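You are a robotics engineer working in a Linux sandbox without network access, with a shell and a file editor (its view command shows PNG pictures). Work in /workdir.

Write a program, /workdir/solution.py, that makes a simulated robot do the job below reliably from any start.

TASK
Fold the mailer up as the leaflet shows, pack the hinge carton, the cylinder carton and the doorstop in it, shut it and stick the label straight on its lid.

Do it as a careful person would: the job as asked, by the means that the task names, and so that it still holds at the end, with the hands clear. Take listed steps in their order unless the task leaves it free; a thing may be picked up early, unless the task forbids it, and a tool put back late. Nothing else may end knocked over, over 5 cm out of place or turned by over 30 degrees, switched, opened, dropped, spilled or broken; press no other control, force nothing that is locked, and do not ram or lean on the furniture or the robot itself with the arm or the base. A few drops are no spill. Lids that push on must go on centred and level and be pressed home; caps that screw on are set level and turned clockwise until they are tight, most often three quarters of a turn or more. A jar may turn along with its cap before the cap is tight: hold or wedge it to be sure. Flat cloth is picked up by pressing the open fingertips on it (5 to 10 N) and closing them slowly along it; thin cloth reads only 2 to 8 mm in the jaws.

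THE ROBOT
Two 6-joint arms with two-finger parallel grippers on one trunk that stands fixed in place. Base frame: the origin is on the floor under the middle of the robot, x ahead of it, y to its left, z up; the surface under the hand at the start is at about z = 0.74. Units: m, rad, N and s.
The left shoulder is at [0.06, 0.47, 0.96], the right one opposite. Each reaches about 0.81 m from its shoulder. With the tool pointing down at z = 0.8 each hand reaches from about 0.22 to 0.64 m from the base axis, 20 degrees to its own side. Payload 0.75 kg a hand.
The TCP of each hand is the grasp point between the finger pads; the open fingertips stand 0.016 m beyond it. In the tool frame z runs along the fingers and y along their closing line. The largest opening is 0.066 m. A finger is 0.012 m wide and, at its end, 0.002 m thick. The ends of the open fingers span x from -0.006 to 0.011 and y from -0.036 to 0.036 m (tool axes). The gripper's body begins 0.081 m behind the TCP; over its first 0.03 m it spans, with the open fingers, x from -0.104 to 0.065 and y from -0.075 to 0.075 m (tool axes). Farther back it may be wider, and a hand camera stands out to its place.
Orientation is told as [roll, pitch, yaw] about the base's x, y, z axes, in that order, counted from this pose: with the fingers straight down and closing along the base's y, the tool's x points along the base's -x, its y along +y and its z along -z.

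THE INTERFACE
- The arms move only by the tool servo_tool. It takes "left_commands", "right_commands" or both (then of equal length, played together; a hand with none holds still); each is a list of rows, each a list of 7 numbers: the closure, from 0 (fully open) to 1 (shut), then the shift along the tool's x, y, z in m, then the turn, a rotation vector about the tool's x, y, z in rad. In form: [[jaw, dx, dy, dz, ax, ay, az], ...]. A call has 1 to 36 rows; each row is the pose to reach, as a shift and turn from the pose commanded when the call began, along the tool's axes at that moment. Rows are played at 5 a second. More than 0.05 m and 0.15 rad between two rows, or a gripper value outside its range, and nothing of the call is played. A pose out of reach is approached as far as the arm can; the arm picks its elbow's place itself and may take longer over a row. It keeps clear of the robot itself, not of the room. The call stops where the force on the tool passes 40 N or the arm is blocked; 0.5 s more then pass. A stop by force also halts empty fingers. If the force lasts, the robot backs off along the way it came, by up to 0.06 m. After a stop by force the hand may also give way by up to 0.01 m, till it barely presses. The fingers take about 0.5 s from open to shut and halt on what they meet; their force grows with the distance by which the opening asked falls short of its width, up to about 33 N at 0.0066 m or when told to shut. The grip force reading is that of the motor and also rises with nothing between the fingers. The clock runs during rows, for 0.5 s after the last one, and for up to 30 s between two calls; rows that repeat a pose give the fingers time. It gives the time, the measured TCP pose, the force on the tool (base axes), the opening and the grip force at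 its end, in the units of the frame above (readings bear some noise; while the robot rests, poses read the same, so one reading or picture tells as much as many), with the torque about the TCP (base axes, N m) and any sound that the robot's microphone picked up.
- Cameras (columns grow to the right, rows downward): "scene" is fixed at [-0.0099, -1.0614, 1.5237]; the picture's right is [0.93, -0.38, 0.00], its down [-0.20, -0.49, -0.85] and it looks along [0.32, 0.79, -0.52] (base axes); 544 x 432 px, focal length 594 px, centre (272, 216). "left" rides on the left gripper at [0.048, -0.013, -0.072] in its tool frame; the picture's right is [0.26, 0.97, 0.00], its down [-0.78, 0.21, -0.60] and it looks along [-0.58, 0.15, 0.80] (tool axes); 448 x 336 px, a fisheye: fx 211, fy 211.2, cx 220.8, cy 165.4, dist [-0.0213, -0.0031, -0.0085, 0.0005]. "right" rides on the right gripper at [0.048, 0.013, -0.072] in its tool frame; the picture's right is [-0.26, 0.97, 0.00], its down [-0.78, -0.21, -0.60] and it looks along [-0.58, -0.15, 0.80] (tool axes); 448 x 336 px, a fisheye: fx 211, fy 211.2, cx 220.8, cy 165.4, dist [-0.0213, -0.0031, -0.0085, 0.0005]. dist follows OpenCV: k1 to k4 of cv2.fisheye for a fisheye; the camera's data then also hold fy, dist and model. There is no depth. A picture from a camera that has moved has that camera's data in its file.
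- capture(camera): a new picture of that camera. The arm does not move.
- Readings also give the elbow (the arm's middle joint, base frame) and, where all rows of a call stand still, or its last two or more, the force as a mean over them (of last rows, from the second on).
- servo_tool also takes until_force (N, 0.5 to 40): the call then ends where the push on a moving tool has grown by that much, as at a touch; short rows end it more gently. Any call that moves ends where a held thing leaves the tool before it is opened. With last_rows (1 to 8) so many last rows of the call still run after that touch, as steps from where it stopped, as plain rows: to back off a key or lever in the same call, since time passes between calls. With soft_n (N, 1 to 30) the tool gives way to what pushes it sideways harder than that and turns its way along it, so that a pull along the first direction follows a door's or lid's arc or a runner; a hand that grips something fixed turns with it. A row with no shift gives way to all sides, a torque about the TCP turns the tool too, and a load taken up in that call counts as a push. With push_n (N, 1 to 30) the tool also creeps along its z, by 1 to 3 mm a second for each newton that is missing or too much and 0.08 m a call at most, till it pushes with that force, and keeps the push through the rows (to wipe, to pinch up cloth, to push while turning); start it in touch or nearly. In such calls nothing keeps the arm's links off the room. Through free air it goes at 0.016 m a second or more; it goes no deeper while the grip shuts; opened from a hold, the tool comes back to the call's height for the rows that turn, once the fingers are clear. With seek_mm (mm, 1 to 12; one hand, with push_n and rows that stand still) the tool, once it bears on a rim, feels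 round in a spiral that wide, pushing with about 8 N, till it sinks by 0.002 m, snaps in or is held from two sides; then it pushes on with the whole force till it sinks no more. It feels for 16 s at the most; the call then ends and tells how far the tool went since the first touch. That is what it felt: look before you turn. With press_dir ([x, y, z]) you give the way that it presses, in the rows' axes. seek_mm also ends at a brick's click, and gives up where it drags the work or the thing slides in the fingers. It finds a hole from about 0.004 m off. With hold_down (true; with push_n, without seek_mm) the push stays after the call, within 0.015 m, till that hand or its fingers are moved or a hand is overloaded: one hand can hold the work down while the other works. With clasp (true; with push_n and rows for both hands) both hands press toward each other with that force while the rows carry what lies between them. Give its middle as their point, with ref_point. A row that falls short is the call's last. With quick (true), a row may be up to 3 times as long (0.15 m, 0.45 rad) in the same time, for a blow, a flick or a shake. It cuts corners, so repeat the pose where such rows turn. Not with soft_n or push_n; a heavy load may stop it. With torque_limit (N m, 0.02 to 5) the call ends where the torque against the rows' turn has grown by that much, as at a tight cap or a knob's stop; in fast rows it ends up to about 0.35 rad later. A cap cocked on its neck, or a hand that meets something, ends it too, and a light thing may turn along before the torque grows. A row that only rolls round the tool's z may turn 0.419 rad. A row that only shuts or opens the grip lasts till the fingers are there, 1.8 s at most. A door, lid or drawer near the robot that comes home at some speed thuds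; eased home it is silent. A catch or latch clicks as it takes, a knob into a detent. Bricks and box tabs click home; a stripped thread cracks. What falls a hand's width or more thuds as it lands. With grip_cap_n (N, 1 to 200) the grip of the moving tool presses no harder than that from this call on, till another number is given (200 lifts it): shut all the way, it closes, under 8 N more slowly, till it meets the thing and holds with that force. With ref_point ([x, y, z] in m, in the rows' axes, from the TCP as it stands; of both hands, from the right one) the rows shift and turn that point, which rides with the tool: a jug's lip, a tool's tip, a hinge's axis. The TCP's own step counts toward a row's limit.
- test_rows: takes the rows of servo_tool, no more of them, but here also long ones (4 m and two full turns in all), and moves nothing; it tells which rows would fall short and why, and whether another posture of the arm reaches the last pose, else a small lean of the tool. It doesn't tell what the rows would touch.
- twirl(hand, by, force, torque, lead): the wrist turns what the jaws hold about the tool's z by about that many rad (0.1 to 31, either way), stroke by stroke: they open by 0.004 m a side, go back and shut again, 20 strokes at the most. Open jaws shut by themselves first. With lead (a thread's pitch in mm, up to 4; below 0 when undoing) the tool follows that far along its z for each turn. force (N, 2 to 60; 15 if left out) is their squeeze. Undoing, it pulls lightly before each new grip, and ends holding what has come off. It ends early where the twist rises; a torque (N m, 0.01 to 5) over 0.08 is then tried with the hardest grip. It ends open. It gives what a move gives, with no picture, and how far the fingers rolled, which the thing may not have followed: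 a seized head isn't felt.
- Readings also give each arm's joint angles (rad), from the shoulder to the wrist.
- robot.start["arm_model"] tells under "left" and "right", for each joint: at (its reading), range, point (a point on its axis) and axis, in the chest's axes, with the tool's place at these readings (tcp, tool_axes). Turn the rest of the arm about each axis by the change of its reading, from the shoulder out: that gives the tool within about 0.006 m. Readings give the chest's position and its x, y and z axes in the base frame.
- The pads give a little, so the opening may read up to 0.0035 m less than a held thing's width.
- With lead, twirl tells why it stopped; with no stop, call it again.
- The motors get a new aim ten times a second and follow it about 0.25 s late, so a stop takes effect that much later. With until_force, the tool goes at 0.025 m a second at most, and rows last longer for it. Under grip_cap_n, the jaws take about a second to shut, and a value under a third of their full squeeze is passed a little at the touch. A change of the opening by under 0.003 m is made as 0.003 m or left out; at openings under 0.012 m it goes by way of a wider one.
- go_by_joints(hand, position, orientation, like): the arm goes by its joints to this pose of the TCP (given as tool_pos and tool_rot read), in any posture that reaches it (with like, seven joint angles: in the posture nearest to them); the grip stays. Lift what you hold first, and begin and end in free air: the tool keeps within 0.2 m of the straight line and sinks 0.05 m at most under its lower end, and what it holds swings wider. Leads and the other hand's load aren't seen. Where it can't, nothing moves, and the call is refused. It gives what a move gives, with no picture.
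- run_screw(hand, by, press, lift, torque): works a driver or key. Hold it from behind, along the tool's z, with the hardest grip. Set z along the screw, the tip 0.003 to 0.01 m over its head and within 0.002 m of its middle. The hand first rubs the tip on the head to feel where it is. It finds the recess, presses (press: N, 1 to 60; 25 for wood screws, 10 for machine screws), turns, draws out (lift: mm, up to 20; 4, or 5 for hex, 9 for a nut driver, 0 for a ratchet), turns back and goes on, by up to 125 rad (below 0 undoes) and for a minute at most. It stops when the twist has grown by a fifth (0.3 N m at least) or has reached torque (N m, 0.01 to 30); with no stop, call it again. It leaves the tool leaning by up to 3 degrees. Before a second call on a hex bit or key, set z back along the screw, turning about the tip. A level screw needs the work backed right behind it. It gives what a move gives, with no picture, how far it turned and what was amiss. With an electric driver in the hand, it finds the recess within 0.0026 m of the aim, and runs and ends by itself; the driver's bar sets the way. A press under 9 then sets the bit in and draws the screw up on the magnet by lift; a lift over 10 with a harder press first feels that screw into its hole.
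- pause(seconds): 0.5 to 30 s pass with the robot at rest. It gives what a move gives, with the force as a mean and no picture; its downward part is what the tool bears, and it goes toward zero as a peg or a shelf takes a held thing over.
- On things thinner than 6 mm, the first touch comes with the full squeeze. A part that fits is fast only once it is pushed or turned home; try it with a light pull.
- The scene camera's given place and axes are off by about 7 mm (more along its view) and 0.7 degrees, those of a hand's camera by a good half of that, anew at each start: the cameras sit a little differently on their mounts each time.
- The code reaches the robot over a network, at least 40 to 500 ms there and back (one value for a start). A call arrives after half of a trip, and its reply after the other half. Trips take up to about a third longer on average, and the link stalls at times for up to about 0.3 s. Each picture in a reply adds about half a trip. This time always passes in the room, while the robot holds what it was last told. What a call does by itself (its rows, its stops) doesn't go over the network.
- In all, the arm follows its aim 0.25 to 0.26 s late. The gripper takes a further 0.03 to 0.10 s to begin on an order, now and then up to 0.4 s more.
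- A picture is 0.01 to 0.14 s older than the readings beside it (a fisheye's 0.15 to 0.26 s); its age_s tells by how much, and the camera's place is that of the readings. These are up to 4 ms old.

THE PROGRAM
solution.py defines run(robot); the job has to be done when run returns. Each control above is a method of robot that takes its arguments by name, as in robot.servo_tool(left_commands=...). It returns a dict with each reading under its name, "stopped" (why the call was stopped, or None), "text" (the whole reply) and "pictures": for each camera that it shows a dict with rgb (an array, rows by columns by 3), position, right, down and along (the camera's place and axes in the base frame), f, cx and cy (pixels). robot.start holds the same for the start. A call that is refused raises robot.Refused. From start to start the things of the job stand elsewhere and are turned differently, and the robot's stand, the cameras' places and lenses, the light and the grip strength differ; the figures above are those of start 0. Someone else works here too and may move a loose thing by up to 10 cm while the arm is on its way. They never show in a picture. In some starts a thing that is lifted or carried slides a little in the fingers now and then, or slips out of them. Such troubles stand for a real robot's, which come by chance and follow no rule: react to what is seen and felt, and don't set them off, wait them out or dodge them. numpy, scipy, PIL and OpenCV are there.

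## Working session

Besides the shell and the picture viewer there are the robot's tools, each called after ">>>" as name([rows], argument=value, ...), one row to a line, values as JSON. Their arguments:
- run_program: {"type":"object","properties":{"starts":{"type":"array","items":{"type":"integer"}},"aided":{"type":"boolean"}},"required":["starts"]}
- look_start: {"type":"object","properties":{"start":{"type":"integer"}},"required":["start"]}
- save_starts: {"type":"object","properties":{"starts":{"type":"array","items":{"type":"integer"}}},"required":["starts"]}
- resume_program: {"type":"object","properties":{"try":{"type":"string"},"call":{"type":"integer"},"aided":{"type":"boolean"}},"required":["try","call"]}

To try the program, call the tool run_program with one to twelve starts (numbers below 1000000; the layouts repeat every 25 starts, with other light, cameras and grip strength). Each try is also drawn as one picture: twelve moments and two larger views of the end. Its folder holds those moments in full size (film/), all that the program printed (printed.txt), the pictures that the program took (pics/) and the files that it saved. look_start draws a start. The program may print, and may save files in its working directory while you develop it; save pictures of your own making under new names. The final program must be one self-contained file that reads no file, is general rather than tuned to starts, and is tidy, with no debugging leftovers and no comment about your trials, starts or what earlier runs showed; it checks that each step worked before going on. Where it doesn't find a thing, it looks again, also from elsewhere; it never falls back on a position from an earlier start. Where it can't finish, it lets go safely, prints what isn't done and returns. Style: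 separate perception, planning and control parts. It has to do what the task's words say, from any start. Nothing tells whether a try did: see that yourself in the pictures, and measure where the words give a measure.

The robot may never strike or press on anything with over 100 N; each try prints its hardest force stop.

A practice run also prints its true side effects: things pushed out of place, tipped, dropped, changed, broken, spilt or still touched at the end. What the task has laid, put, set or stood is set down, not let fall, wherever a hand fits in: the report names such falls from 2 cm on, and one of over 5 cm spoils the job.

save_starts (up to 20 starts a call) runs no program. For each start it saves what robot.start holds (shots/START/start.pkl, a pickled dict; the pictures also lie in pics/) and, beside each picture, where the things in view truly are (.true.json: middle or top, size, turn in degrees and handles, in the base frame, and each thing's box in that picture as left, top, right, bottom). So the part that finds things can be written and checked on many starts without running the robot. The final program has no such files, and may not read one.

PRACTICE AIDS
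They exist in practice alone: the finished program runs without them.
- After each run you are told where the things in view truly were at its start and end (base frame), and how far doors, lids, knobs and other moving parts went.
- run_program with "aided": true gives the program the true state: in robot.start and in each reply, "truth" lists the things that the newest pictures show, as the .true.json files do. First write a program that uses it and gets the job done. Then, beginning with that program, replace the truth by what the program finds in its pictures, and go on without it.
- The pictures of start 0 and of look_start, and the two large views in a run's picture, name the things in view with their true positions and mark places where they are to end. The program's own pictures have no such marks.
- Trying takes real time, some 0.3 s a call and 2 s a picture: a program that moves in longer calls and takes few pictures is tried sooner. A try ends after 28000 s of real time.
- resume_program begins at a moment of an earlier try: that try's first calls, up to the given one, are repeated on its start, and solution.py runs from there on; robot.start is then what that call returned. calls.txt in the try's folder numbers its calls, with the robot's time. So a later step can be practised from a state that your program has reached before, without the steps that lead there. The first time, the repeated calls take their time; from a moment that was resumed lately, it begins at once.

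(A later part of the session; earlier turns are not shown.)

```bash
cd /workdir; sed -n 1,330p src/d_planning.py
```

```text
# ======================================================================================
# Planning
# ======================================================================================

class Obstacles:
    """A cloud of points that a hand has to keep clear of, besides the table and the robot's stand."""

    STAND_X, STAND_Z = 0.175, 0.86
    PLANES = [np.unique(ConvexHull(part).equations.round(5), axis=0) for part in gripper_parts(0)]
    LOAD = block((-48, 48), (-30, 30), (-20, 8))

    def __init__(self, clouds, loaded=False):
        self.points = np.vstack([np.empty((0, 3)), *clouds])
        self.loaded = loaded

    def clearance(self, hold, table=True):
        """How far a gripper at this hold is from the nearest obstacle (below 0: in it)."""
        parts = gripper_parts(hold.opening) + [self.LOAD] * self.loaded
        corners = hold(np.vstack(parts))
        least = np.maximum(corners[:, 0] - self.STAND_X, corners[:, 2] - self.STAND_Z).min() + 0.02
        least = min(least, 0.06, corners[:, 2].min() - TABLE_Z if table else 1.0)
        points = hold.inverse()(self.points)
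        points = points[(np.abs(points - (-0.025, 0, -0.115)) < (0.145, 0.135, 0.185)).all(1)]
        for k, part in enumerate(parts):
            gaps = np.maximum(part.min(0) - points, points - part.max(0)).max(1)
            if k in (0, 2):
                near = points[gaps < least] - EY * (1 - k) * hold.opening / 2
                gaps = np.maximum(gaps[gaps < least], (near @ self.PLANES[k][:, :3].T + self.PLANES[k][:, 3]).max(1))
            least = gaps.min(initial=least)
        return least


def arm_cloud(estimator, hand, q, opening):
    """Points on a gripper and its forearm."""
    hold = estimator.tip(hand, q)
    parts = gripper_parts(opening)
    fingers = [np.linspace(part[:4], part[-4:], 5).reshape(-1, 3) for part in parts[0:3:2]]
    joints = estimator.kinematics[hand].chain(q)[1]
    forearm = np.linspace(joints[2], joints[4], 16)[:, None] + np.vstack([np.eye(3), -np.eye(3)]) * 0.03
    return np.vstack([hold(np.vstack(fingers + [box_cloud(part) for part in parts[4:]])), forearm.reshape(-1, 3)])


def find_route(estimator, hand, start, goal, opening, obstacles, margin):
    """Joint readings, from `start` to `goal`, between which the hand can move straight with room to spare."""
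    def hold(q):
        return Hold(estimator.tip(hand, q), opening)

    nodes, ends = [start, goal], [hold(start), hold(goal)]
    tight = [min(obstacles.clearance(end), margin) - 1.5 * MM for end in ends]
    for q, end in zip((start, goal), ends):
        out, other = EY * SIDE[hand], ends[end is ends[0]]
        shifts = [EZ * 0.04, EZ * 0.09, EZ * 0.15, -end.R[:, 2] * 0.05, -end.R[:, 2] * 0.1,
                  out * 0.1, out * 0.2, out * 0.1 + EZ * 0.08, out * 0.2 + EZ * 0.08,
                  -EX * 0.04 + EZ * 0.08, -EX * 0.06 + out * 0.12 + EZ * 0.08, other.p - end.p + EZ * 0.08,
                  np.array([0.33, SIDE[hand] * 0.3, 0.92]) - end.p]
        found = (estimator.joints_for(hand, end.shifted(shift), q) for shift in shifts)
        nodes += [q for q in found if q is not None and q[2] > 0.25 and obstacles.clearance(hold(q)) > margin * 0.8]

    def length(a, b):
        return np.linalg.norm((a - b) * (0.5, 0.5, 0.35, 0.15, 0.25, 0.12))

    def free(a, b):
        shares = np.linspace(0, 1, int(length(a, b) / 0.015) + 3)[1:-1]
        for share in shares[np.argsort(np.arange(len(shares)) % 4, kind="stable")]:
            q = a + (b - a) * share
            wanted = min(margin * 0.8, *(room + 0.12 * length(q, end) for room, end in zip(tight, (start, goal))))
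            if obstacles.clearance(hold(q)) < wanted:
                return False
        return True

    queue, reached = [(0.0, 0.0, [0])], set()
    while queue:
        _, cost, path = heapq.heappop(queue)
        last = nodes[path[-1]]
        if path[-1] in reached or (len(path) > 1 and not free(nodes[path[-2]], last)):
            continue
        if path[-1] == 1:
            return [nodes[k] for k in path]
        reached.add(path[-1])
        for k, node in enumerate(nodes):
            if k not in reached:
                further = cost + length(last, node) + 0.01
                heapq.heappush(queue, (further + length(node, goal), further, path + [k]))
    return None


def slack(estimator, hand, holds, frames=None):
    """How freely an arm goes through some holds, from 0 (not at all) to 1; for each of some frames, if given."""
    p, R = np.array([hold.p for hold in holds]), np.array([hold.R for hold in holds])
    if frames is not None:
        p, R = frames[0][:, None] + p @ frames[1].transpose(0, 2, 1), frames[1][:, None] @ R
    q = estimator.postures(hand, p, R)
    low, high = estimator.kinematics[hand].limits.T
    low = np.maximum(low, (-4, -4, Kinematics.STRAIGHT, -4, 0.2, -4))
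    room = (np.minimum(q - low, high - q) / (0.3, 0.1, 0.35, 0.3, 0.2, 0.3)).min((-1, -2))
    return (room * (np.abs(np.diff(q, axis=-2)).max((-1, -2), initial=0) < 2.5)).clip(0, 1)


def leaflet_cloud(place):
    board = on_table(*place) @ Pose(R=turn(EY * 26 * DEG))
    return board(box_cloud(block((0, 0), (-215, 215), (0, 310))))


def feeder_cloud(label_place):
    body, tongue = block((-19, 108), (-62, 62), (0, 76)), block((-40, -19), (-31, 31), (75, 76))
    return on_table(*label_place)(np.vstack([box_cloud(body, 0.012), box_cloud(tongue, 0.012)]))


def thing_cloud(thing):
    x, y, z = thing.size / MM / (2, 2, 1)
    return thing.pose(thing.points if thing.round else box_cloud(block((-x, x), (-y, y), (0, z)), 0.008))


STAND_CLOUD = box_cloud(block((160, 160), (-500, 500), (740, 845)), 0.015)


def table_frames(places):
    """The origins and the axes of frames on the table, for an array of places (x, y, yaw)."""
    x, y, yaw = np.transpose(places)
    return np.column_stack([x, y, 0 * x + TABLE_Z]), Rotation.from_rotvec(yaw[:, None] * EZ).as_matrix()


class Work:
    """One way to do a step. `strokes` lists what the hands do, as (hand, holds laid out for the left hand);
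    `shapes` lists the shapes that the mailer takes."""

    CELL, CORNER, SIZE = 6 * MM, np.array([-0.33, -0.48, 0.0]), (126, 160, 36)

    def __init__(self, strokes, shapes):
        self.strokes = [(hand, [hold.sided(hand) for hold in holds]) for hand, holds in strokes]
        self.shapes = shapes

    def distance(self):
        """For each cell round the mailer, how far off the room is that the work takes (mm)."""
        points = [folded(shape).cloud() - EZ * TABLE_Z for shape in self.shapes]
        shares = np.linspace(0, 1, 5)[:, None, None, None]
        fingers, body = gripper_parts(0)[:4], np.vstack([box_cloud(part, 0.01) for part in gripper_parts(0)[4:]])
        fingers = [(part[:, None] * shares + part[None] * (1 - shares)).reshape(-1, 3) for part in fingers]
        for _, holds in self.strokes:
            for hold in holds[:1] + resample(holds[0], holds[1:] or holds, 0.08, 0.5):
                spread = [finger + EY * side * hold.opening / 2 for finger, side in zip(fingers, (1, 1, -1, -1))]
                points.append(hold(np.vstack(spread + [body])))
        free = np.ones(self.SIZE, bool)
        cells = np.round((np.vstack(points) - self.CORNER) / self.CELL).astype(int)
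        cells[:, 2] = cells[:, 2].clip(0)
        free[tuple(cells[((cells >= 0) & (cells < self.SIZE)).all(1)].T)] = False
        return (distance_transform_edt(free) * self.CELL / MM).clip(0, 100).astype(np.uint8)

    def room(self, places, points):
        """How near the work comes to each point (columns), with the mailer at each place (rows)."""
        origins, axes = table_frames(places)
        cells = ((points - origins[:, None]) @ axes - self.CORNER) / self.CELL + EZ * 1e-3
        return map_coordinates(self.distance, np.moveaxis(cells, -1, 0), float, order=1, cval=100) * MM

    def cost(self, estimator, places, fixed):
        """How awkward the work is with the mailer at each place; infinite where it cannot be done."""
        frames = table_frames(places)
        free = np.min([slack(estimator, hand, holds, frames) for hand, holds in self.strokes], 0)
        room = np.zeros(len(places))
        room[free > 0] = self.room(places[free > 0], fixed).min(1)
        cost = 3 * (1 - free) ** 2 + 4 * ((0.028 - room).clip(0) / 0.02) ** 2
        return np.where(room > 0.007, cost, np.inf)


class Sites:
    """Where the mailer should lie for each step, so that the arms reach and it is seldom moved."""

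    GRID = np.mgrid[0.285:0.41:0.01, -0.08:0.19:0.015, -30:31:5].reshape(3, -1).T * (1, 1, DEG)
    SCALE, MOVE = np.array([0.04, 0.12, 25 * DEG]), 1.2

    def __init__(self, estimator, steps, fixed):
        self.estimator, self.steps, self.fixed = estimator, steps, np.vstack([STAND_CLOUD, *fixed])
        self.costs = {step: self.rate(step, self.GRID).min(0) for step in steps}

    def rate(self, step, places):
        odd = 0.15 * (((places - (0.36, 0.02, 0)) / self.SCALE) ** 2).sum(1)
        return np.array([work.cost(self.estimator, places, self.fixed) + odd + 0.05 * k
                         for k, work in enumerate(self.steps[step])])

    def course(self, first, place, reluctance=0.0):
        """For a step and all that follow it: the mailer's place and the way to work there.
        `reluctance` adds to the cost of moving the mailer for that first step."""
        steps = list(self.steps)[list(self.steps).index(first):]
        places = np.vstack([place, self.GRID])
        values = [np.zeros(len(places))]
        for step in steps[::-1]:
            here = np.r_[self.rate(step, places[:1]).min(0), self.costs[step]].clip(0, 100)
            values.insert(0, here + np.minimum(values[0], values[0].min() + self.MOVE))
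        k, course = 0, []
        for step, value in zip(steps, values):
            if value[k] > value.min() + self.MOVE + reluctance * (step == first):
                k = np.argmin(value + 0.1 * np.linalg.norm((places - places[k]) / self.SCALE, axis=1))
            course.append((places[k], self.steps[step][self.rate(step, places[k:k + 1]).argmin()]))
        return course


def between(start, end, step=0.02):
    """Places on the table from one to another."""
    return np.linspace(start, end, int(np.linalg.norm((end - start) * (1, 1, 0.25)) / step) + 2)


def room_for(course, place, points):
    """How far each point stays from the mailer and the hands, all through a course."""
    room = np.full(len(points), 0.1)
    for site, work in course:
        room = np.minimum(room, work.room(site[None], points)[0])
        if (site != place).any():
            room = np.minimum(room, (work if "left top" in work.shapes[0] else BLANK).room(between(place, site), points).min(0))
        place = site
    return room


BLANK = Work([], [{}])


# Strokes are laid out for the left hand, in the mailer's frame, in mm and degrees.

def at(point, axes, opening=66.0, finger=0):
    """The hold that puts one fingertip (+1 or -1 along the tool's y), or their middle, at a point."""
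    middle = np.asarray(point, float) - axes[:, 1] * finger * opening / 2
    return Hold(Pose(middle * MM, axes), opening * MM)


def lowest(hold):
    return hold(np.vstack(gripper_parts(hold.opening)))[:, 2].min()


def resting(hold, z):
    """The same hold at the height at which its lowest point is at z."""
    return hold.shifted(EZ * (z * MM - lowest(hold)))


def folded(angles):
    """The mailer in its own frame (on the table), with some creases folded by degrees."""
    return Mailer((0, 0, 0), {hinge: angles.get(hinge, 0) * DEG for hinge in HINGES})


def on_panel(name, angles, point, axes=np.eye(3)):
    """A pose that rides on a panel, given as if the blank lay flat."""
    shape = folded(angles)
    return shape.base.inverse() @ shape.frame[name] @ Pose(np.array(point) * MM, axes)


def rolled_side(hand):
    return {f"{hand} {part}": angle for part, angle in (("front ear", 90), ("back ear", 90), ("outer", 90), ("top", 81), ("inner", 99))}


WALLS_UP = {"front": 60, "back": 50, "lid": -8}
HALF_TRAY = {"front": 90, "back": 90, "lid": -1, **rolled_side("left")}
TRAY = {**HALF_TRAY, **rolled_side("right")}
SHUT_LID = {"lid": 91, "tuck": 89, "left wing": 89, "right wing": 89}

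LOOKOUTS = [at((370, 340, 230), leaning(0, 0, 0)), at((450, 320, 210), leaning(0, 0, -50))]
SEARCHES = [at((300, 470, 200), leaning(0, 0, 0)), at((380, 180, 260), leaning(0, 10, -30)), at((420, 330, 200), leaning(0, 0, -170))]
CALIBRATION = [at(point, leaning(*lean)) for point, lean in (
    ((0, 170, 170), (0, 0, -20)), ((-20, 160, 110), (-60, 30, -90)), ((20, 150, 100), (-90, 30, -20)),
    ((90, 130, 110), (-30, 25, -140)), ((-50, 140, 80), (0, 15, 10)))]
VIEWPOINTS = [at((-45, 150, 160), leaning(-70, 15, -60)), at((-60, 190, 120), leaning(-60, 30, -40)),
              at((0, 200, 150), leaning(-90, 20, -100))]
PADS = [at((x, y, 2.8), leaning(-55, tilt, looking)) for tilt in (0, 18)
        for x, y in ((0, 125), (0, 165), (35, 135), (30, 200), (-20, 75), (95, 128), (190, 112)) for looking in (-20, 20, -60)]


def choose_pad(estimator, hand, mailer, places, fixed):
    """Where a hand can bear on flat card all the way through some places, or None."""
    frames, obstacles, rated = table_frames(places), Obstacles(fixed), []
    card = mailer.base.inverse()(mailer.cloud())
    standing = Obstacles([mailer.base(card[card[:, 2] > 0.008])])
    for k, pad in enumerate(PADS):
        pad = pad.sided(hand)
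        if pad.p[0] < 0.06 or mailer.degrees("back") < 5:
            free = slack(estimator, hand, [pad.shifted(EZ * z) for z in (-0.01, 0.07)], frames).min()
            room = min(*(obstacles.clearance(pad.moved(on_table(*place)), False) for place in places[[0, -1]]),
                       *(standing.clearance(pad.shifted(EZ * z).moved(mailer.base), False) for z in (0, 0.03, 0.06)))
            if free > 0.02 and room > 0.008:
                rated.append((0.02 * k + (1 - free) ** 2 + max(0.035 - room, 0) * 50, k))
    return PADS[min(rated)[1]] if rated else None


def side_hold(y):
    """Open fingertips that bear on the flat side, to keep the mailer in place."""
    return resting(at((0, y, 0), leaning(-90, 2, 90)), 2.8)


class Flap:
    """A flap whose crease runs along x, worked by a hand whose jaws close across that crease."""

    def __init__(self, crease, length, looking):
        self.crease, self.length, self.looking = np.array([*crease, 0.0]), length, looking
        self.finger = int(np.sign(self.axes(0)[1, 1]))

    def axes(self, tilt, forward=0):
        return turn(-EX * tilt * DEG) @ leaning(0, forward, self.looking)

    def point(self, radius, angle, behind=1.4):
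        """A point at or `behind` the middle of the card when the flap is folded up by `angle`."""
        c, s = np.cos(angle * DEG), np.sin(angle * DEG)
        return self.crease + EY * (radius * c + behind * s) + EZ * (1.4 + radius * s - behind * c)


class WallFold(Work):
    """The front or back wall is folded by one of its ears: the ear is prised off the table,
    a finger scoops it up, and the jaws lead it round, well past upright, as the card springs back."""

    ANGLES = (0, 22, 44, 66, 88, 110, 132, 146)
    EAR_BEND = (45, 45, 30, 15, 0, -15, -30, -38)
    SWIVEL = {"back": (0, 15, 30, 45, 45, 45, 45, 45), "front": (-8, 10, 29, 43, 47, 52, 52, 52)}

    def __init__(self, wall, hand, held_at):
        self.wall, self.hand, self.sign = wall, hand, 1 if wall == "back" else -1
        self.holder = side_hold(held_at)
        self.ear = Flap((self.sign * 95, 100), 55.4, 180 if wall == "back" else 0)
        self.approach, self.touch, self.rock, self.clear = self._prise(15 if wall == "back" else 0)

        def finger(radius, angle, tilt):
            return at(self.ear.point(radius, angle), self.ear.axes(tilt, self.SWIVEL[wall][0]), 30, self.ear.finger)

        self.scoop = [resting(finger(55.4 + gap, 0, 42), z) for gap, z in ((15, 45), (13, 7), (10, 0), (-6, 0))]
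        self.lift = [finger(*row, 45) for row in ((49, 15), (48, 28), (42, 38), (28, 44))] + [self.fork(0, 5)]
        self.fold = [self.fork(angle, 5) for angle in (*range(11, 133, 11), 139, 146)]
        self.ease = [self.fork(angle, 10) for angle in (132, 110, 88, 77)]
        out = self.fork(77, 14)
        self.leave = [out, out.backed(0.045), out.backed(0.045).shifted(EZ * 0.06)]
        super().__init__([(hand, self.approach + self.touch + self.rock + self.clear), (OTHER[hand], [self.holder]),
                          (hand, self.scoop + self.lift + self.fold + self.ease + self.leave)],
                         [{"back": angle} for angle in (0, 15, 30, 45)] if wall == "back" else [WALLS_UP])

    def _prise(self, forward):
        """One finger on the table at the ear's edge, one on the card behind its crease; then rock."""
```

```bash
cd /workdir; sed -n 330,640p src/d_planning.py
```

```text
        """One finger on the table at the ear's edge, one on the card behind its crease; then rock."""
        flap = Flap(self.ear.crease[:2], 55.4, 0)
        corner = EZ * 5 * np.sin(forward * DEG)
        anchor = flap.crease + EY * (flap.length + 1 - 66) + EZ * 2.8

        def edge(gap, z):
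            return at(flap.point(flap.length + gap, 0) + EZ * z + corner, flap.axes(7, forward), 66, flap.finger)

        def rocked(angle):
            span = flap.point(flap.length + 1, angle) - anchor
            axes = flap.axes(-np.arctan2(span[2], span[1]) / DEG, forward)
            return at(anchor + corner, axes, np.linalg.norm(span), -flap.finger).opened(0.056)

        rock = [rocked(angle) for angle in np.linspace(0, 35, 8)]
        last = rock[-1].opened(MAX_OPENING)
        return [edge(12, 70), edge(8, 8)], [edge(5, -1), edge(-1, -1)], rock, [last.backed(0.03), last.shifted(EZ * 0.08)]

    def scoop_under(self, ear_angle):
        """The way under an ear that stands off the table by an angle."""
        return [hold.shifted(EZ * 0.35 * self.ear.length * MM * np.sin(ear_angle * DEG)) for hold in self.scoop]

    def fork(self, angle, opening):
        """The hold on the ear with its wall at `angle`."""
        bend, swivel = (np.interp(angle, self.ANGLES, table) for table in (self.EAR_BEND, self.SWIVEL[self.wall]))
        axes = turn(-EZ * self.sign * swivel * DEG) @ leaning(-90, 90, self.ear.looking)
        ear = f"left {self.wall} ear"
        return Hold(on_panel(ear, {self.wall: angle, ear: bend}, (self.sign * 97, 126, 1.4), axes), opening * MM)


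def sweep(flap, angles, point, axes, last):
    """Shut fingers push a flap round from behind to the angle `last`: the way there and the way back."""
    def key(angle, behind):
        return Hold(Pose(on_panel(flap, {**angles, flap: angle}, (*point, -behind)).p, axes), 0.0)

    first = key(0, 35)
    first = resting(first, max(lowest(first) / MM, 3))
    push = [key(angle, np.interp(angle, (10, 90), (14, 3))) for angle in np.linspace(10, last, 7)]
    return [first.backed(0.05), first] + push, [push[-3], push[-4], push[-4].backed(0.07)]


class EarSweep(Work):
    """An ear is pushed flat against the inside of its wall, so that it stays square to it."""

    def __init__(self, wall, hand, swivel, held_at):
        self.wall, self.hand, self.swivel, self.name = wall, hand, swivel, f"{hand} {wall} ear"
        self.holder = side_hold(held_at)
        super().__init__([(hand, sum(self.stroke(WALLS_UP[wall], 165), [])), (OTHER[hand], [self.holder])], [WALLS_UP])

    def stroke(self, wall_angle, last):
        x, axes = (90, (-90, 42, 180 - self.swivel)) if self.wall == "back" else (-90, (-92, 45, self.swivel))
        return sweep(f"left {self.wall} ear", {self.wall: wall_angle}, (x, 141), leaning(*axes), last)


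def wing_sweep(last):
    return sweep("left wing", {"back": 89}, (196, 134), leaning(-72, 55, 180), last)


def front_hold(x=-61.5, z=36, opening=0):
    """The hold on the front wall from above."""
    return at((x, 58, z), leaning(0, 0, 90), opening)


def front_take(x):
    """The way to a pinch on the front wall, whose top edge is at x; the closing jaws stand the wall up."""
    middle = min(x + 15, -66)
    return [front_hold(middle, 90, 66), front_hold(middle, 36, 66), front_hold(-66, 36, 8)]


def front_leave(x):
    """Let go of the front wall, which is going to stand with its top edge near x."""
    return [front_hold(x / 2 - 31, 40, 30), front_hold(x, 45, 56), front_hold(x, 130, 56)]


def ear_clamp(wall_angle):
    """Level fingers bear on the back ear's corner and draw its wall up, till they lie across both ears."""
    x, y, z = on_panel("left back ear", {"back": wall_angle, "left back ear": 68}, (107.4, 155.4, 1.4)).p / MM
    axes = leaning(-90, 75, -90)
    bearing = np.array([x - 8, y, z + 9 * np.tan(max(wall_angle - 60, 0) * DEG)])
    return at(bearing - axes @ (13, 0, -38), axes, 4)


class SideFold:
    """A side is scooped up while the other hand tilts the mailer, stood up and rolled over the ears.
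    Then the jaws close on the double wall and rock it, till its tabs drop into their slots."""

    def __init__(self):
        side = Flap((0, 103.2), 129.4, 0)

        def outer_finger(radius, angle, tilt, forward):
            return at(side.point(radius, angle, 2) - EX * 10, side.axes(tilt, forward), 50, side.finger)

        def inner_finger(y, z, tilt, forward, opening):
            return at((-7, y, z), side.axes(tilt, forward), opening, -side.finger)

        def under(radius, angle, tilt=40, forward=0):
            return inner_finger(*side.point(radius, angle, 4)[1:], tilt, forward, 8)

        def rolled(angle, radius, tilt, opening):
            c, s = np.cos(angle * DEG), np.sin(angle * DEG)
            return inner_finger(103.2 - 3.5 * (1 - c) - radius * s + 3 * c, 64.6 + 3.5 * s + radius * c + 3 * s,
                                tilt, 22, opening)

        self.first_scoop = [outer_finger(*row, 38, 0) for row in ((150, 25), (146, 5.5), (114, 7), (113, 18), (113, 32))]
        self.crease = [outer_finger(113, *row) for row in ((46, 35, 3), (60, 28, 10), (74, 22, 18), (88, 20, 22))]
        self.back_off = [outer_finger(*row) for row in ((113, 65, 24, 15), (113, 45, 30, 8), (160, 40, 30, 8))]
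        self.low_scoop = [under(*row) for row in ((146, 30), (144, 9), (123, 9), (122, 20), (122, 30))]
        self.high_scoop = [under(*row) for row in ((190, 42), (168, 30), (118, 44))]
        self.stand = [under(120, 45, 40, 2), under(118, 60, 30, 10), under(117, 75, 22, 18), rolled(0, 54, 20, 8)]
        self.roll = [rolled(*row) for row in ((25, 52, 18, 8), (50, 49, 15, 25), (75, 47, 10, 55), (100, 47, 5, 60),
                                              (120, 49, 0, 56), (138, 52, 0, 45), (152, 54, 0, 36))]
        low, *self.rock = (at((-7, 99.8, 17), side.axes(tilt, 22), 0) for tilt in (0, -6, -12, 6, -12))
        self.squeeze = [low.shifted(-EY * 0.005).opened(0.018), low]
        self.leave = [low.shifted(EZ * 0.015).opened(0.036), low.shifted(EZ * 0.015).opened(0.036).backed(0.075)]
        self.rolling = self.stand + self.roll + self.squeeze + self.rock + self.leave
        self.clamp = self.clamping(50)

    @staticmethod
    def clamping(wall_angle):
        holds = [ear_clamp(angle) for angle in np.linspace(wall_angle, 92, 8)]
        return [holds[0].shifted(EZ * 0.05 + EY * 0.03), holds[0].shifted(EZ * 0.015)] + holds


SIDE_FOLD = SideFold()
WALL_PINCHES = [at((-7, 99.8, 32), leaning(0, 8, 180), 0), at((-34, 99.8, 34), leaning(0, 12, 0), 0)]


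class SecondSide(Work):
    """The left hand pinches the finished double wall and tilts the mailer, for the right hand to get under its side."""

    def __init__(self, pinch):
        self.pinch = pinch
        self.tilt = [pinch.moved(about(EY * 0.1046, -EX * angle * DEG)) for angle in (6, 12, 18, 24)]
        super().__init__([("right", SIDE_FOLD.high_scoop + SIDE_FOLD.rolling), ("left", [pinch] + self.tilt)], [HALF_TRAY])


def on_tuck(lid, tuck, radius, y, behind=-1.4):
    """A point of the tuck flap, `radius` from its crease."""
    return on_panel("tuck", {"back": 89, "lid": lid, "tuck": tuck}, (244.3 + radius, y, -behind)).p / MM


def on_lid(lid, radius, y):
    """A point of the lid's outer face, `radius` from its crease."""
    return on_panel("lid", {"back": 89, "lid": lid}, (124.7 + radius, y, 0)).p / MM


def top_pinch(lid):
    """The way to a pinch from above on the upright tuck flap, deep enough to take in the lid's edge."""
    above, down = (at(on_tuck(lid, 0, radius, 62), leaning(0, lid - 1, -90), 50) for radius in (20, -8))
    return [above.shifted(EY * 0.065), above, down]


def tuck_pinch(lid, tuck, opening, y=78):
    """The hold on the tuck flap from its side."""
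    return at(on_tuck(lid, tuck, 26, y), turn(-EY * (lid + tuck - 1) * DEG) @ tool_axes(-EY, -EZ), opening)


TUCK_TAKE = [tuck_pinch(0, 0, 30, y) for y in (125, 95, 78)]
TUCK_FOLD = [tuck_pinch(*angles, 0) for angles in ((15, 20), (30, 55), (42, 95), (52, 65), (61, 45), (45, 42), (32, 44))]
TUCK_LEAVE = [tuck_pinch(32, 44, 14), tuck_pinch(32, 44, 14, 125)]
TUCK_VIEW = at((-60, 130, 190), leaning(-60, 25, -90), 60)
BACKSTOP = [at((67 + gap, 28, 33), tool_axes(np.array([-0.38, -0.6, -0.7]), EX), 54) for gap in (14, -2)]


def lid_cradle(lid, tuck):
    """One finger folds the tuck flap and leads it in behind the front wall; the other shuts the lid."""
    def axes(tilt):
        return turn(-EY * tilt * DEG) @ leaning(-90, 14, -90)

    def both(lid, tuck, radius, tilt, opening):
        return at(on_tuck(lid, tuck, radius, -16, 1), axes(tilt), opening, -1)

    first = both(lid, tuck, 36, 20, 50)
    fold = [both(*row) for row in ((43, 50, 38, 24, 50), (51, 60, 38, 28, 50), (53, 74, 38, 32, 50),
                                   (54, 90, 38, 36, 50), (55, 106, 38, 40, 46), (56, 122, 38, 42, 38),
                                   (63, 121, 37, 42, 36), (69, 114, 33, 42, 36))]
    shut = [at(on_lid(angle, 90, -16), axes(tilt), 40, 1) for angle, tilt in ((76, 25), (84, 5), (91, -5))]
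    return [first.shifted(EZ * 0.02), first] + fold, shut


def in_box(y, z, opening=0.0, pitch=5):
    """A hold inside the open box, with the camera turned away from the lid."""
    return at((2, y, z), leaning(0, pitch, 180), opening)


class LabelGrip:
    """A pinch of the right hand on the label's near end, laid out in the label's frame: the origin on the
    table under its middle, x along its length. `tilt` tells how flat the fingers lie along the label."""

    HALF, TAB, DEPTH = 40.0, 26.7, 13.0

    def __init__(self, tilt, swivel, looking):
        self.bend, self.oddness = (90 - tilt) * DEG, abs(tilt - 45) / 25 + (swivel / 50) ** 2
        self.axes = turn(-EY * tilt * DEG) @ leaning(90, swivel, looking)

    def key(self, x, z, opening=0.0):
        """The hold with the lower fingertip at (x, z)."""
        return at((x, 0, z), self.axes, opening, -int(np.sign(self.axes[0, 1])))

    def pinched(self, level):
        """Where the fingertips are when the label lies at a level with its end bent up."""
        rest = self.TAB - self.DEPTH
        return self.TAB - self.HALF - rest * np.cos(self.bend), level + 0.5 + rest * np.sin(self.bend)

    def in_hand(self):
        """The label's frame, from the fingertips, once it has come off the feeder and straightened."""
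        return self.key(0, 0).inverse() @ Pose(R=turn(EY * self.bend)) @ Pose(EX * (self.HALF - self.DEPTH) * MM)

    def take(self, level):
        x, z = self.pinched(level)
        under, low = self.DEPTH - self.HALF, level - 4 - self.DEPTH * np.tan(self.bend)
        wide = (level + 7 - low) / np.cos(self.bend)
        return ([self.key(-48, low, wide), self.key(under, low, wide)],
                [self.key(under, level, wide), self.key(x, z, 16), self.key(x, z)],
                [self.key(x + 2, z + 15), self.key(x + 10, z + 40), self.key(x + 10, z + 80)])

    def lay(self, level):
        """The far end touches first; then the hand swings down about it."""
        free = 2 * self.HALF - self.DEPTH
        x, z = self.pinched(level)
        arc = [(self.HALF - free * np.cos(a), level + free * np.sin(a)) for a in (self.bend + 4 * DEG) * np.array([1, 0.75, 0.5])]
        over = self.key(arc[0][0], arc[0][1] + 10)
        return over, [self.key(*point) for point in arc] + [self.key(x, z + 1)]

    def leave(self, level):
        x, z = self.pinched(level)
        return [self.key(x, z, 16), self.key(x - 10, z - 2, 16), self.key(x - 20, z + 2, 16), self.key(x - 20, z + 40, 16)]


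LABEL_SPOT = Pose((0, -0.02, 0))
LID_LEVEL = 64.4
LABEL_VIEWS = [at((x, y, z), leaning(0, 0, looking)) for x, y, z, looking in (
    (125, 50, 170, -150), (110, 90, 170, -135), (90, 130, 160, -120), (50, 170, 150, -100))]
LID_HOLD = resting(at((50, 0, 0), leaning(-115, 32, -25), 0), LID_LEVEL)
DABS = [resting(at((x, 0, 0), leaning(0, 12, 0), opening), LID_LEVEL)
        for x, opening in ((0, 8), (0, 42), (-20, 8), (-32, 42), (28, 42), (28, 8))]


def make_steps():
    """For each step that needs the mailer at a fitting place, the ways to do it."""
    steps, side = {}, SIDE_FOLD
    for wall in ("back", "front"):
        steps[wall] = [WallFold(wall, hand, held_at) for hand in HANDS for held_at in (212, 182)]
    for hand in HANDS:
        for wall in ("front", "back"):
            steps[f"{hand} {wall} ear"] = [EarSweep(wall, hand, swivel, 200) for swivel in (30, 15, 0)]
    steps["left side"] = [Work([("left", side.first_scoop + side.crease + side.back_off), ("right", front_take(-95)),
                                ("left", side.low_scoop + side.rolling), ("left", front_take(-95)), ("right", side.clamp)],
                               [WALLS_UP])]
    steps["right side"] = [SecondSide(pinch) for pinch in WALL_PINCHES]
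    strokes = [("right", sum(lid_cradle(27, 45), [])), ("left", BACKSTOP), ("right", TUCK_TAKE + TUCK_FOLD + TUCK_LEAVE),
               ("left", [LID_HOLD.moved(LABEL_SPOT)]), ("left", [in_box(-43, 5, 50, 8), in_box(38, 5, 60, 8)])]
    strokes += [(hand, holds) for hand in HANDS for holds in (top_pinch(0), wing_sweep(174)[0])]
    steps["box"] = [Work(strokes, [TRAY])]
    return steps


STEPS = make_steps()


def grasps(thing):
    """Holds on a thing in its own frame, the plainest first, each with its pitch if it also suits the box."""
    leans = [(pitch, 0) for pitch in (8, 13, 3, 20, -8, 28, -18, 35, -28, -35)]
    leans += [(pitch, roll) for size in (8, 16) for roll in (size, -size) for pitch in (8, 20, -10, 32, -25)]
    for pitch, roll in leans:
        for look in range(0, 360, 15 if thing.round else 180):
            axes = turn(EZ * look * DEG) @ turn(EX * roll * DEG) @ leaning(180, pitch, 0)
            yield resting(at((0, 0, 0), axes), 4), pitch if 0 < pitch < 15 and not roll else None


def choose_grasp(estimator, thing, obstacles):
    """The plainest grasp that the left hand reaches with room for its fingers, or None."""
    rated = []
    for k, (hold, pitch) in enumerate(grasps(thing)):
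        there = hold.moved(thing.pose)
        free = slack(estimator, "left", [there, there.shifted(EZ * 0.09)])
        if free > 0.05:
            room = min(obstacles.clearance(there.shifted(EZ * z), table=False) for z in (0, 0.03))
            rated.append(((pitch is None) + k * 0.004 + (1 - free) ** 2 + max(0.004 - room, 0) * 300, k, hold, pitch))
    return min(rated)[2:] if rated else None


def parking_place(estimator, thing, hold, room, table):
    """A place for a thing, held by `hold`, where it is out of the way and easy to pick up again.
    `room(points)` tells how clear points are of the work and of other things."""
    spots = np.mgrid[0.24:0.62:0.015, 0.14:0.62:0.015].reshape(2, -1).T
    spots = spots[table.depth(spots) > 0.06]
    places = np.column_stack([spots.repeat(12, 0), np.tile(np.arange(12) * 30 * DEG, len(spots))])
    frames = table_frames(places)
    plain = next(grasps(thing))[0]
    free = np.minimum(*(slack(estimator, "left", [each, each.shifted(EZ * 0.09)], frames) for each in (hold, plain)))
    places, origins, axes, free = (values[free > 0.1] for values in (places, *frames, free))
    points = origins[:, None] + thing.points @ axes.transpose(0, 2, 1)
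    clear = room(points.reshape(-1, 3)).reshape(len(places), -1).min(1)
    way = np.linalg.norm(places[:, :2] - thing.place[:2], axis=1)
    return places[np.argmin(way * 2 + (1 - free) ** 2 + (0.045 - clear).clip(0) * 80)]


def choose_label_grip(estimator, label, base):
    """The pinch on the label that the right arm manages best, both at the feeder and over the lid."""
    def rating(grip):
        over, down = grip.lay(LID_LEVEL)
        taking = [hold.moved(on_table(*label.place)) for hold in sum(grip.take(label.level / MM), [])]
        laying = [hold.moved(base @ LABEL_SPOT) for hold in [over] + down + grip.leave(LID_LEVEL)]
        free = min(slack(estimator, "right", holds) for holds in (taking, laying))
        room = min(Obstacles([]).clearance(hold) for hold in (taking[0], laying[-2], laying[-1]))
        return grip.oddness + 3 * (1 - free) ** 2 + 100 * (free <= 0) + max(0.035 - room, 0) * 100

    return min((LabelGrip(tilt, swivel, looking) for tilt in (45, 38, 55, 65) for swivel in range(-45, 61, 10)
                for looking in (90, -90)), key=rating)
```

```bash
cd /workdir; cat src/c_control.py; cat dev/obs.py; cat dev/check.py | head -80
```

```text
# ======================================================================================
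# Control
# ======================================================================================

OPEN, SHUT = 0.0, 1.0


def closure(opening):
    return float(np.clip(1 - opening / MAX_OPENING, 0, 1))


def resample(start, waypoints, speed, spin):
    """Holds a row apart along waypoints, at `speed` m/s and `spin` rad/s at most."""
    holds = [start] + list(waypoints)
    seconds = [max(*np.divide(a.gap(b), (speed, spin)), abs(a.opening - b.opening) / speed) + 1e-6
               for a, b in zip(holds[:-1], holds[1:])]
    clock = np.r_[0, np.cumsum(seconds)]
    rows = []
    for t in np.linspace(0, clock[-1], int(np.ceil(clock[-1] * 5)) + 1)[1:]:
        k = min(np.searchsorted(clock, t) - 1, len(seconds) - 1)
        rows.append(holds[k].toward(holds[k + 1], (t - clock[k]) / seconds[k]))
    return rows


class Arm:
    """One arm's readings and commands. Its joints trail their commands by sag and friction,
    so each command leads the aim by the `lag` expected for the way the joint is moving."""

    FRICTION = np.array([2.5, 6.0, 6.7, 1.5, 3.5, 3.0]) * 1e-3

    def __init__(self, hand, kinematics):
        self.hand, self.kinematics = hand, kinematics
        self.q = self.aim = kinematics.home
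        self.trim = np.zeros(6)
        self.lag = self.band(self.q)[0] * 0.7
        self.command = kinematics.forward(self.aim + self.lag)
        self.jaw, self.opening, self.force, self.touching = OPEN, MAX_OPENING, np.zeros(3), False

    def read(self, reply):
        self.q = np.array(reply[f"{self.hand}_joint angles"])[Kinematics.JOINTS]
        self.opening = reply[f"{self.hand}_opening"]
        self.force = np.array(reply[f"{self.hand}_force"])

    def band(self, q):
        """The middle and the half width of the lag of each joint."""
        pose, points, _ = self.kinematics.chain(q)
        lever = np.linalg.norm((0.55 * pose.p + 0.45 * points[4] - points[1])[:2])
        shoulder = np.eye(6)[1] * lever
        return -0.046 * shoulder, self.FRICTION + 0.025 * shoulder

    def start_from_reading(self):
        """Outside contact, take the arm to be where it reads."""
        if not self.touching:
            self.aim, self.lag = self.q, self.aim + self.lag - self.q

    def stopped(self):
        self.aim, self.lag = self.q, self.band(self.q)[0]
        self.command = self.kinematics.forward(self.q + self.lag)

    def arrived(self):
        """Learn from where a free move ended."""
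        self.trim = self.trim + 0.25 * (self.aim - self.q).clip(-0.01, 0.01)

    def lead(self, aim):
        """Advance the aim by one row; return the pose to command for it."""
        middle, half = self.band(aim)
        step = aim - self.aim
        settled = 1 - np.exp(-np.abs(step) / 0.004)
        self.lag = self.lag + (middle + self.trim + np.sign(step) * half - self.lag) * settled
        self.aim = aim
        return self.kinematics.forward(aim + self.lag)


class Rig:
    """The robot, moved in terms of where its fingertips truly are."""

    ROWS = 36

    def __init__(self, robot):
        self.robot = robot
        chest = np.array(robot.start["chest position"]).round(3)
        self.arms = {hand: Arm(hand, Kinematics(robot.start["arm_model"][hand], chest)) for hand in HANDS}
        self.estimator, self.heard = None, ""
        self.reset_calibration()
        self._read(robot.start)

    def reset_calibration(self):
        self.estimator = Estimator({hand: arm.kinematics for hand, arm in self.arms.items()})

    def _read(self, reply):
        for arm in self.arms.values():
            arm.read(reply)
        self.heard += " ".join(line for line in reply["text"].splitlines() if "sound" in line or "heard" in line)

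    def tip(self, hand):
        return Hold(self.estimator.tip(hand, self.arms[hand].q), self.arms[hand].opening)

    def aim(self, hand):
        return Hold(self.estimator.tip(hand, self.arms[hand].aim), (1 - self.arms[hand].jaw) * MAX_OPENING)

    def pressing(self, hand, hold, newtons):
        """The hold to aim at so that fingertips which touch at `hold` press down with a force."""
        lever = np.linalg.norm((hold.p - self.arms[hand].kinematics.points[1])[:2])
        return hold.shifted(-EZ * newtons * lever ** 2 / 0.32 * MM)

    def felt(self, hand, height):
        """Take note that the fingertips rest on something at a known height."""
        hold = self.tip(hand)
        lowest = hold(np.vstack(gripper_parts(hold.opening)))[:, 2].min()
        self.estimator.raise_arm(hand, np.clip(height - lowest, -4 * MM, 4 * MM))

    def view(self, name, data):
        view = View(name, data, {hand: arm.q for hand, arm in self.arms.items()},
                    {hand: arm.opening for hand, arm in self.arms.items()})
        self.estimator.place(view)
        return view

    def look(self, name):
        return self.view(name, self.robot.capture(camera=name)["pictures"][name])

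    def wait(self, seconds=0.5):
        self._read(self.robot.pause(seconds=seconds))

    def joint_path(self, hand, poses, q=None):
        """Joint readings along a path, or None if the arm cannot follow it smoothly."""
        q, path = self.arms[hand].aim if q is None else q, []
        for pose in poses:
            q = self.estimator.joints_for(hand, pose, q)
            if q is None or q[2] < 0.25:
                return None
            path.append(q)
        return path

    def play(self, tracks, rest=0, carrying=False, **options):
        """Play one hold a row for each hand in `tracks`, then `rest` still rows.
        Return why the robot stopped early, or None."""
        count = max(len(track) for track in tracks.values()) + rest
        plans = {}
        for hand, track in tracks.items():
            path = self.joint_path(hand, track)
            if path is None:
                raise Setback(f"the {hand} arm cannot reach {np.round(track[-1].p, 3)}")
            plan = [(q, closure(hold.opening)) for q, hold in zip(path, track)]
            plans[hand] = plan + plan[-1:] * (count - len(plan))
        steps = []
        for k in range(count):
            goals = {hand: self.arms[hand].lead(plan[k][0]) for hand, plan in plans.items()}
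            last = steps[-1] if steps else {hand: (self.arms[hand].command,) for hand in plans}
            gaps = np.array([last[hand][0].gap(goals[hand]) for hand in plans])
            pieces = int((gaps / (0.048, 0.145)).max()) + 1
            steps += [{hand: (last[hand][0].toward(goals[hand], (i + 1) / pieces), plans[hand][k][1])
                       for hand in plans} for i in range(pieces)]
        while steps:
            stop = self._send(steps[:self.ROWS], options)
            if stop and (carrying or "left the tool" not in stop):
                return stop
            row = re.search(r"row (\d+)", stop or "")
            steps = steps[int(row.group(1)) if row else self.ROWS:]
        for hand, plan in plans.items():
            self.arms[hand].aim = plan[-1][0]
            if not self.arms[hand].touching and len(plan) > 3:
                self.arms[hand].arrived()
        return None

    def _send(self, steps, options, resume=True):
        commands, before = {}, {hand: (arm.command, arm.jaw) for hand, arm in self.arms.items()}
        for hand in steps[0]:
            arm = self.arms[hand]
            moves = [(arm.command.inverse() @ step[hand][0], step[hand][1]) for step in steps]
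            commands[f"{hand}_commands"] = [[float(jaw), *move.p.tolist(), *rotvec(move.R).tolist()]
                                            for move, jaw in moves]
            arm.command, arm.jaw = steps[-1][hand]
        try:
            reply = self.robot.servo_tool(**commands, **options)
        except self.robot.Refused as refusal:
            for hand in steps[0]:
                self.arms[hand].command, self.arms[hand].jaw = before[hand]
                self.arms[hand].aim = self.arms[hand].q
            raise Setback(f"a move was refused: {refusal}") from None
        self._read(reply)
        lost = "out of reach" in reply["text"]
        if reply["stopped"] or lost:
            for hand in steps[0]:
                self.arms[hand].stopped()
        if reply["stopped"] and resume:
            for arm in self.arms.values():
                if arm.hand not in steps[0]:        # a stop slackens the idle hand too
                    wanted, arm.command = arm.command, arm.kinematics.forward(arm.q + arm.band(arm.q)[0])
                    self._send([{arm.hand: (arm.command.toward(wanted, share), arm.jaw)}
                                for share in (0.5, 1)], {}, False)
        return reply["stopped"] or ("out of reach" if lost else None)

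    def move(self, paths, speed=0.14, touching=False, rest=0, spin=0.55, **options):
        """Move hands through waypoints. `touching` tells that they end up pressing on something."""
        tracks = {}
        for hand, waypoints in paths.items():
            self.arms[hand].start_from_reading()
            self.arms[hand].touching = touching
            tracks[hand] = resample(self.aim(hand), waypoints, speed, spin)
        return self.play(tracks, rest, **options)

    def follow(self, hand, route, opening, **options):
        """Take a free hand along a route given as joint readings, and set its opening on the way."""
        arm, path = self.arms[hand], []
        arm.touching = False
        arm.start_from_reading()
        for a, b in zip(route[:-1], route[1:]):
            gap = self.estimator.tip(hand, a).gap(self.estimator.tip(hand, b))
            count = int(max(np.abs(b - a).max() / 0.135, *np.divide(gap, (0.036, 0.135)))) + 1
            path += [*np.linspace(a, b, count + 1)[1:], b]
        openings = np.interp(np.linspace(0, 1, len(path)), (0.25, 0.6), (self.aim(hand).opening, opening))
        return self.play({hand: [Hold(self.estimator.tip(hand, q), o) for q, o in zip(path, openings)]}, **options)

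    def settle(self, hand, goal, within=1.2 * MM):
        """Bring a free hand exactly to a pose."""
        for _ in range(3):
            if self.tip(hand).gap(goal)[0] < within:
                break
            self.move({hand: [goal]}, 0.05, rest=1)

    def grip(self, hand, jaw, **options):
        """Open or shut a hand where it is."""
        self._send([{hand: (self.arms[hand].command, jaw)}] * 3, options)
        return self.arms[hand].opening


"""dev: show recorded observations.  obs.py run n n n ..."""
import sys; sys.path.insert(0,'/workdir/dev')
from job import *
def load(run,n): return pickle.load(open(glob.glob(f'/workdir/runs/{run}*/obs_{int(n):04d}.pkl')[0],'rb'))
if __name__=='__main__':
    ims=[]
    for n in sys.argv[2:]:
        views,prior,est,who,ok=load(sys.argv[1],n)
        for v in views:
            if not ok:
                est.x,est.P=prior[0].copy(),prior[1].copy()
            sh=est.observe(v)
            im=draw(v,est.mailer,1.4); cv2.putText(im,f'{n} {v.name} {sh:.2f}',(5,20),0,.6,(0,255,255),2); ims.append(im)
    cv2.imwrite('/tmp/o.png',grid(ims,2 if len(ims)<5 else 3))
"""dev: clearance of planned holds (mailer frame) from panels, table, stand, other hand; reach; drawing"""
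import sys; sys.path.insert(0,'/workdir/dev')
from harness import *
from layouts import Fake
from scipy.spatial import ConvexHull
FLAT=Mailer((0,0,0),{k:0 for k in HINGES}); DOWN=Pose((0,0,-TABLE_Z))
def panel_points(p):
    g=np.mgrid[-.13:.31:.002,-.24:.24:.002].reshape(2,-1).T
    g=g[p.outside_by(g)<=0]
    c=p.corners[:,:2]; e=np.vstack([np.linspace(a,b,int(np.linalg.norm(b-a)/.001)+2) for a,b in zip(c,np.roll(c,-1,0))])
    g=np.vstack([g,e]); return np.vstack([np.c_[g,np.zeros(len(g))],np.c_[g,np.full(len(g),CARD)]])
PTS={n:panel_points(p) for n,p in PANELS.items()}
PN=['f+','b+','f-','b-','body','neck','d405','eye']
def hulls(op): return [ConvexHull(p).equations for p in gripper_parts(op)]
def clear(hold,m,limit=.008):
    out=[]; H=hulls(hold.opening); parts=gripper_parts(hold.opening)
    for n in PANELS:
        q=(hold.inverse()@DOWN@m.frame[n])(PTS[n]); best=[]
        for k,E in enumerate(H):
            lo,hi=parts[k].min(0)-limit,parts[k].max(0)+limit
            w=q[((q>lo)&(q<hi)).all(1)]
            if len(w):
                d=(w@E[:,:3].T+E[:,3]).max(1).min()
                if d<limit: best.append((d,PN[k]))
        out+=[f"{n.replace('left ','L').replace('right ','R')}:{k}{d*1e3:+.0f}" for d,k in sorted(best)[:2]]
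    return out
def surface(hold):
    P=[]
    for p in gripper_parts(hold.opening):
        s=np.linspace(0,1,9)[:,None,None,None]; P.append((p[:,None]*s+p[None]*(1-s)).reshape(-1,3))
    return hold(np.vstack(P))
def between(a,b):
    q=a.inverse()(surface(b)); r=b.inverse()(surface(a))
    return min(min((w@E[:,:3].T+E[:,3]).max(1).min() for E in hulls(h.opening)) for w,h in((q,a),(r,b)))
RIG=Rig(Fake(21))
def report(hand,keys,place=(.37,0,0),other=None,q=None):
    B=on_table(place[0],place[1],place[2]*DEG); q=RIG.estimator.joints_for(hand,B@keys[0][0]) if q is None else q
    if q is None: print('NOIK at first'); q=RIG.arms[hand].q
    prev=RIG.estimator.tip(hand,q)
    for hold,ang in keys:
        m=FLAT.folded(ang); g=B@hold; q0=q
        for s in np.linspace(0,1,12)[1:]:
            q1=RIG.estimator.joints_for(hand,Pose.toward(prev,g,s),q)
            if q1 is not None: q=q1
        prev=g
        S=surface(hold); W=B(S); low=W[W[:,2]<.86]
        body=hold(np.vstack(gripper_parts(hold.opening)[4:]))[:,2].min()
        print(f"{str(hold.p*1e3):22s} o{hold.opening*1e3:2.0f} z{S[:,2].min()*1e3:3.0f}/{body*1e3:3.0f} st{(low[:,0].min()-.175)*1e3 if len(low) else 999:4.0f}",
              'NOIK' if q1 is None else f"q3 {q[2]:.2f} q4 {q[3]:.1f} q5 {q[4]:.2f} q6 {q[5]:.1f}", f"oth{between(hold,other)*1e3:.0f}" if other is not None else '',*clear(hold,m))
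    return q
def render(items,views=((200,25),(270,0),(180,0),(180,89)),S=1.0,size=420,centre=(0,60,70)):
    rows=[]
    for holds,ang in items:
        m=FLAT.folded(ang); ims=[]
        for az,el in views:
            d=np.array([np.cos(az*DEG)*np.cos(el*DEG),np.sin(az*DEG)*np.cos(el*DEG),np.sin(el*DEG)]); r=unit(np.cross(EZ,d)); u=np.cross(d,r)
            px=lambda P:np.round(np.c_[(P*1e3-centre)@r,-(P*1e3-centre)@u]*S+size/2).astype(np.int32)
            im=np.full((size,size,3),255,np.uint8); faces=[]
            for n in PANELS: c=DOWN(m.corners(n)); faces.append((c.mean(0)@d-(1 if abs(c[:,2]).max()<.004 else 0),px(c),(110,170,215)))
            for h in holds:
                for p in gripper_parts(h.opening): c=h(p); faces.append((c.mean(0)@d,cv2.convexHull(px(c))[:,0],(120,120,120)))
            for _,c,col in sorted(faces,key=lambda f:f[0]):
                o=im.copy(); cv2.fillConvexPoly(o,c,col); im=cv2.addWeighted(im,.35,o,.65,0); cv2.polylines(im,[c],True,(0,0,0),1)
            ims.append(im)
        rows+=ims
    cv2.imwrite('/workdir/tmp/a.png',grid(rows,4))
```

```bash
cd /workdir; python dev/obs.py 071_start9 218 228; ls runs/071_start9/pics | tail -12; ls runs/071_start9/film
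```

```text
231_right.json
231_right.png
238_left.json
238_left.png
247_left.json
247_left.png
251_right.json
251_right.png
254_left.json
254_left.png
265_left.json
265_left.png
00_0s.png
01_29s.png
02_57s.png
03_84s.png
04_112s.png
05_143s.png
06_169s.png
07_214s.png
08_253s.png
09_323s.png
10_390s.png
11_478s.png
```

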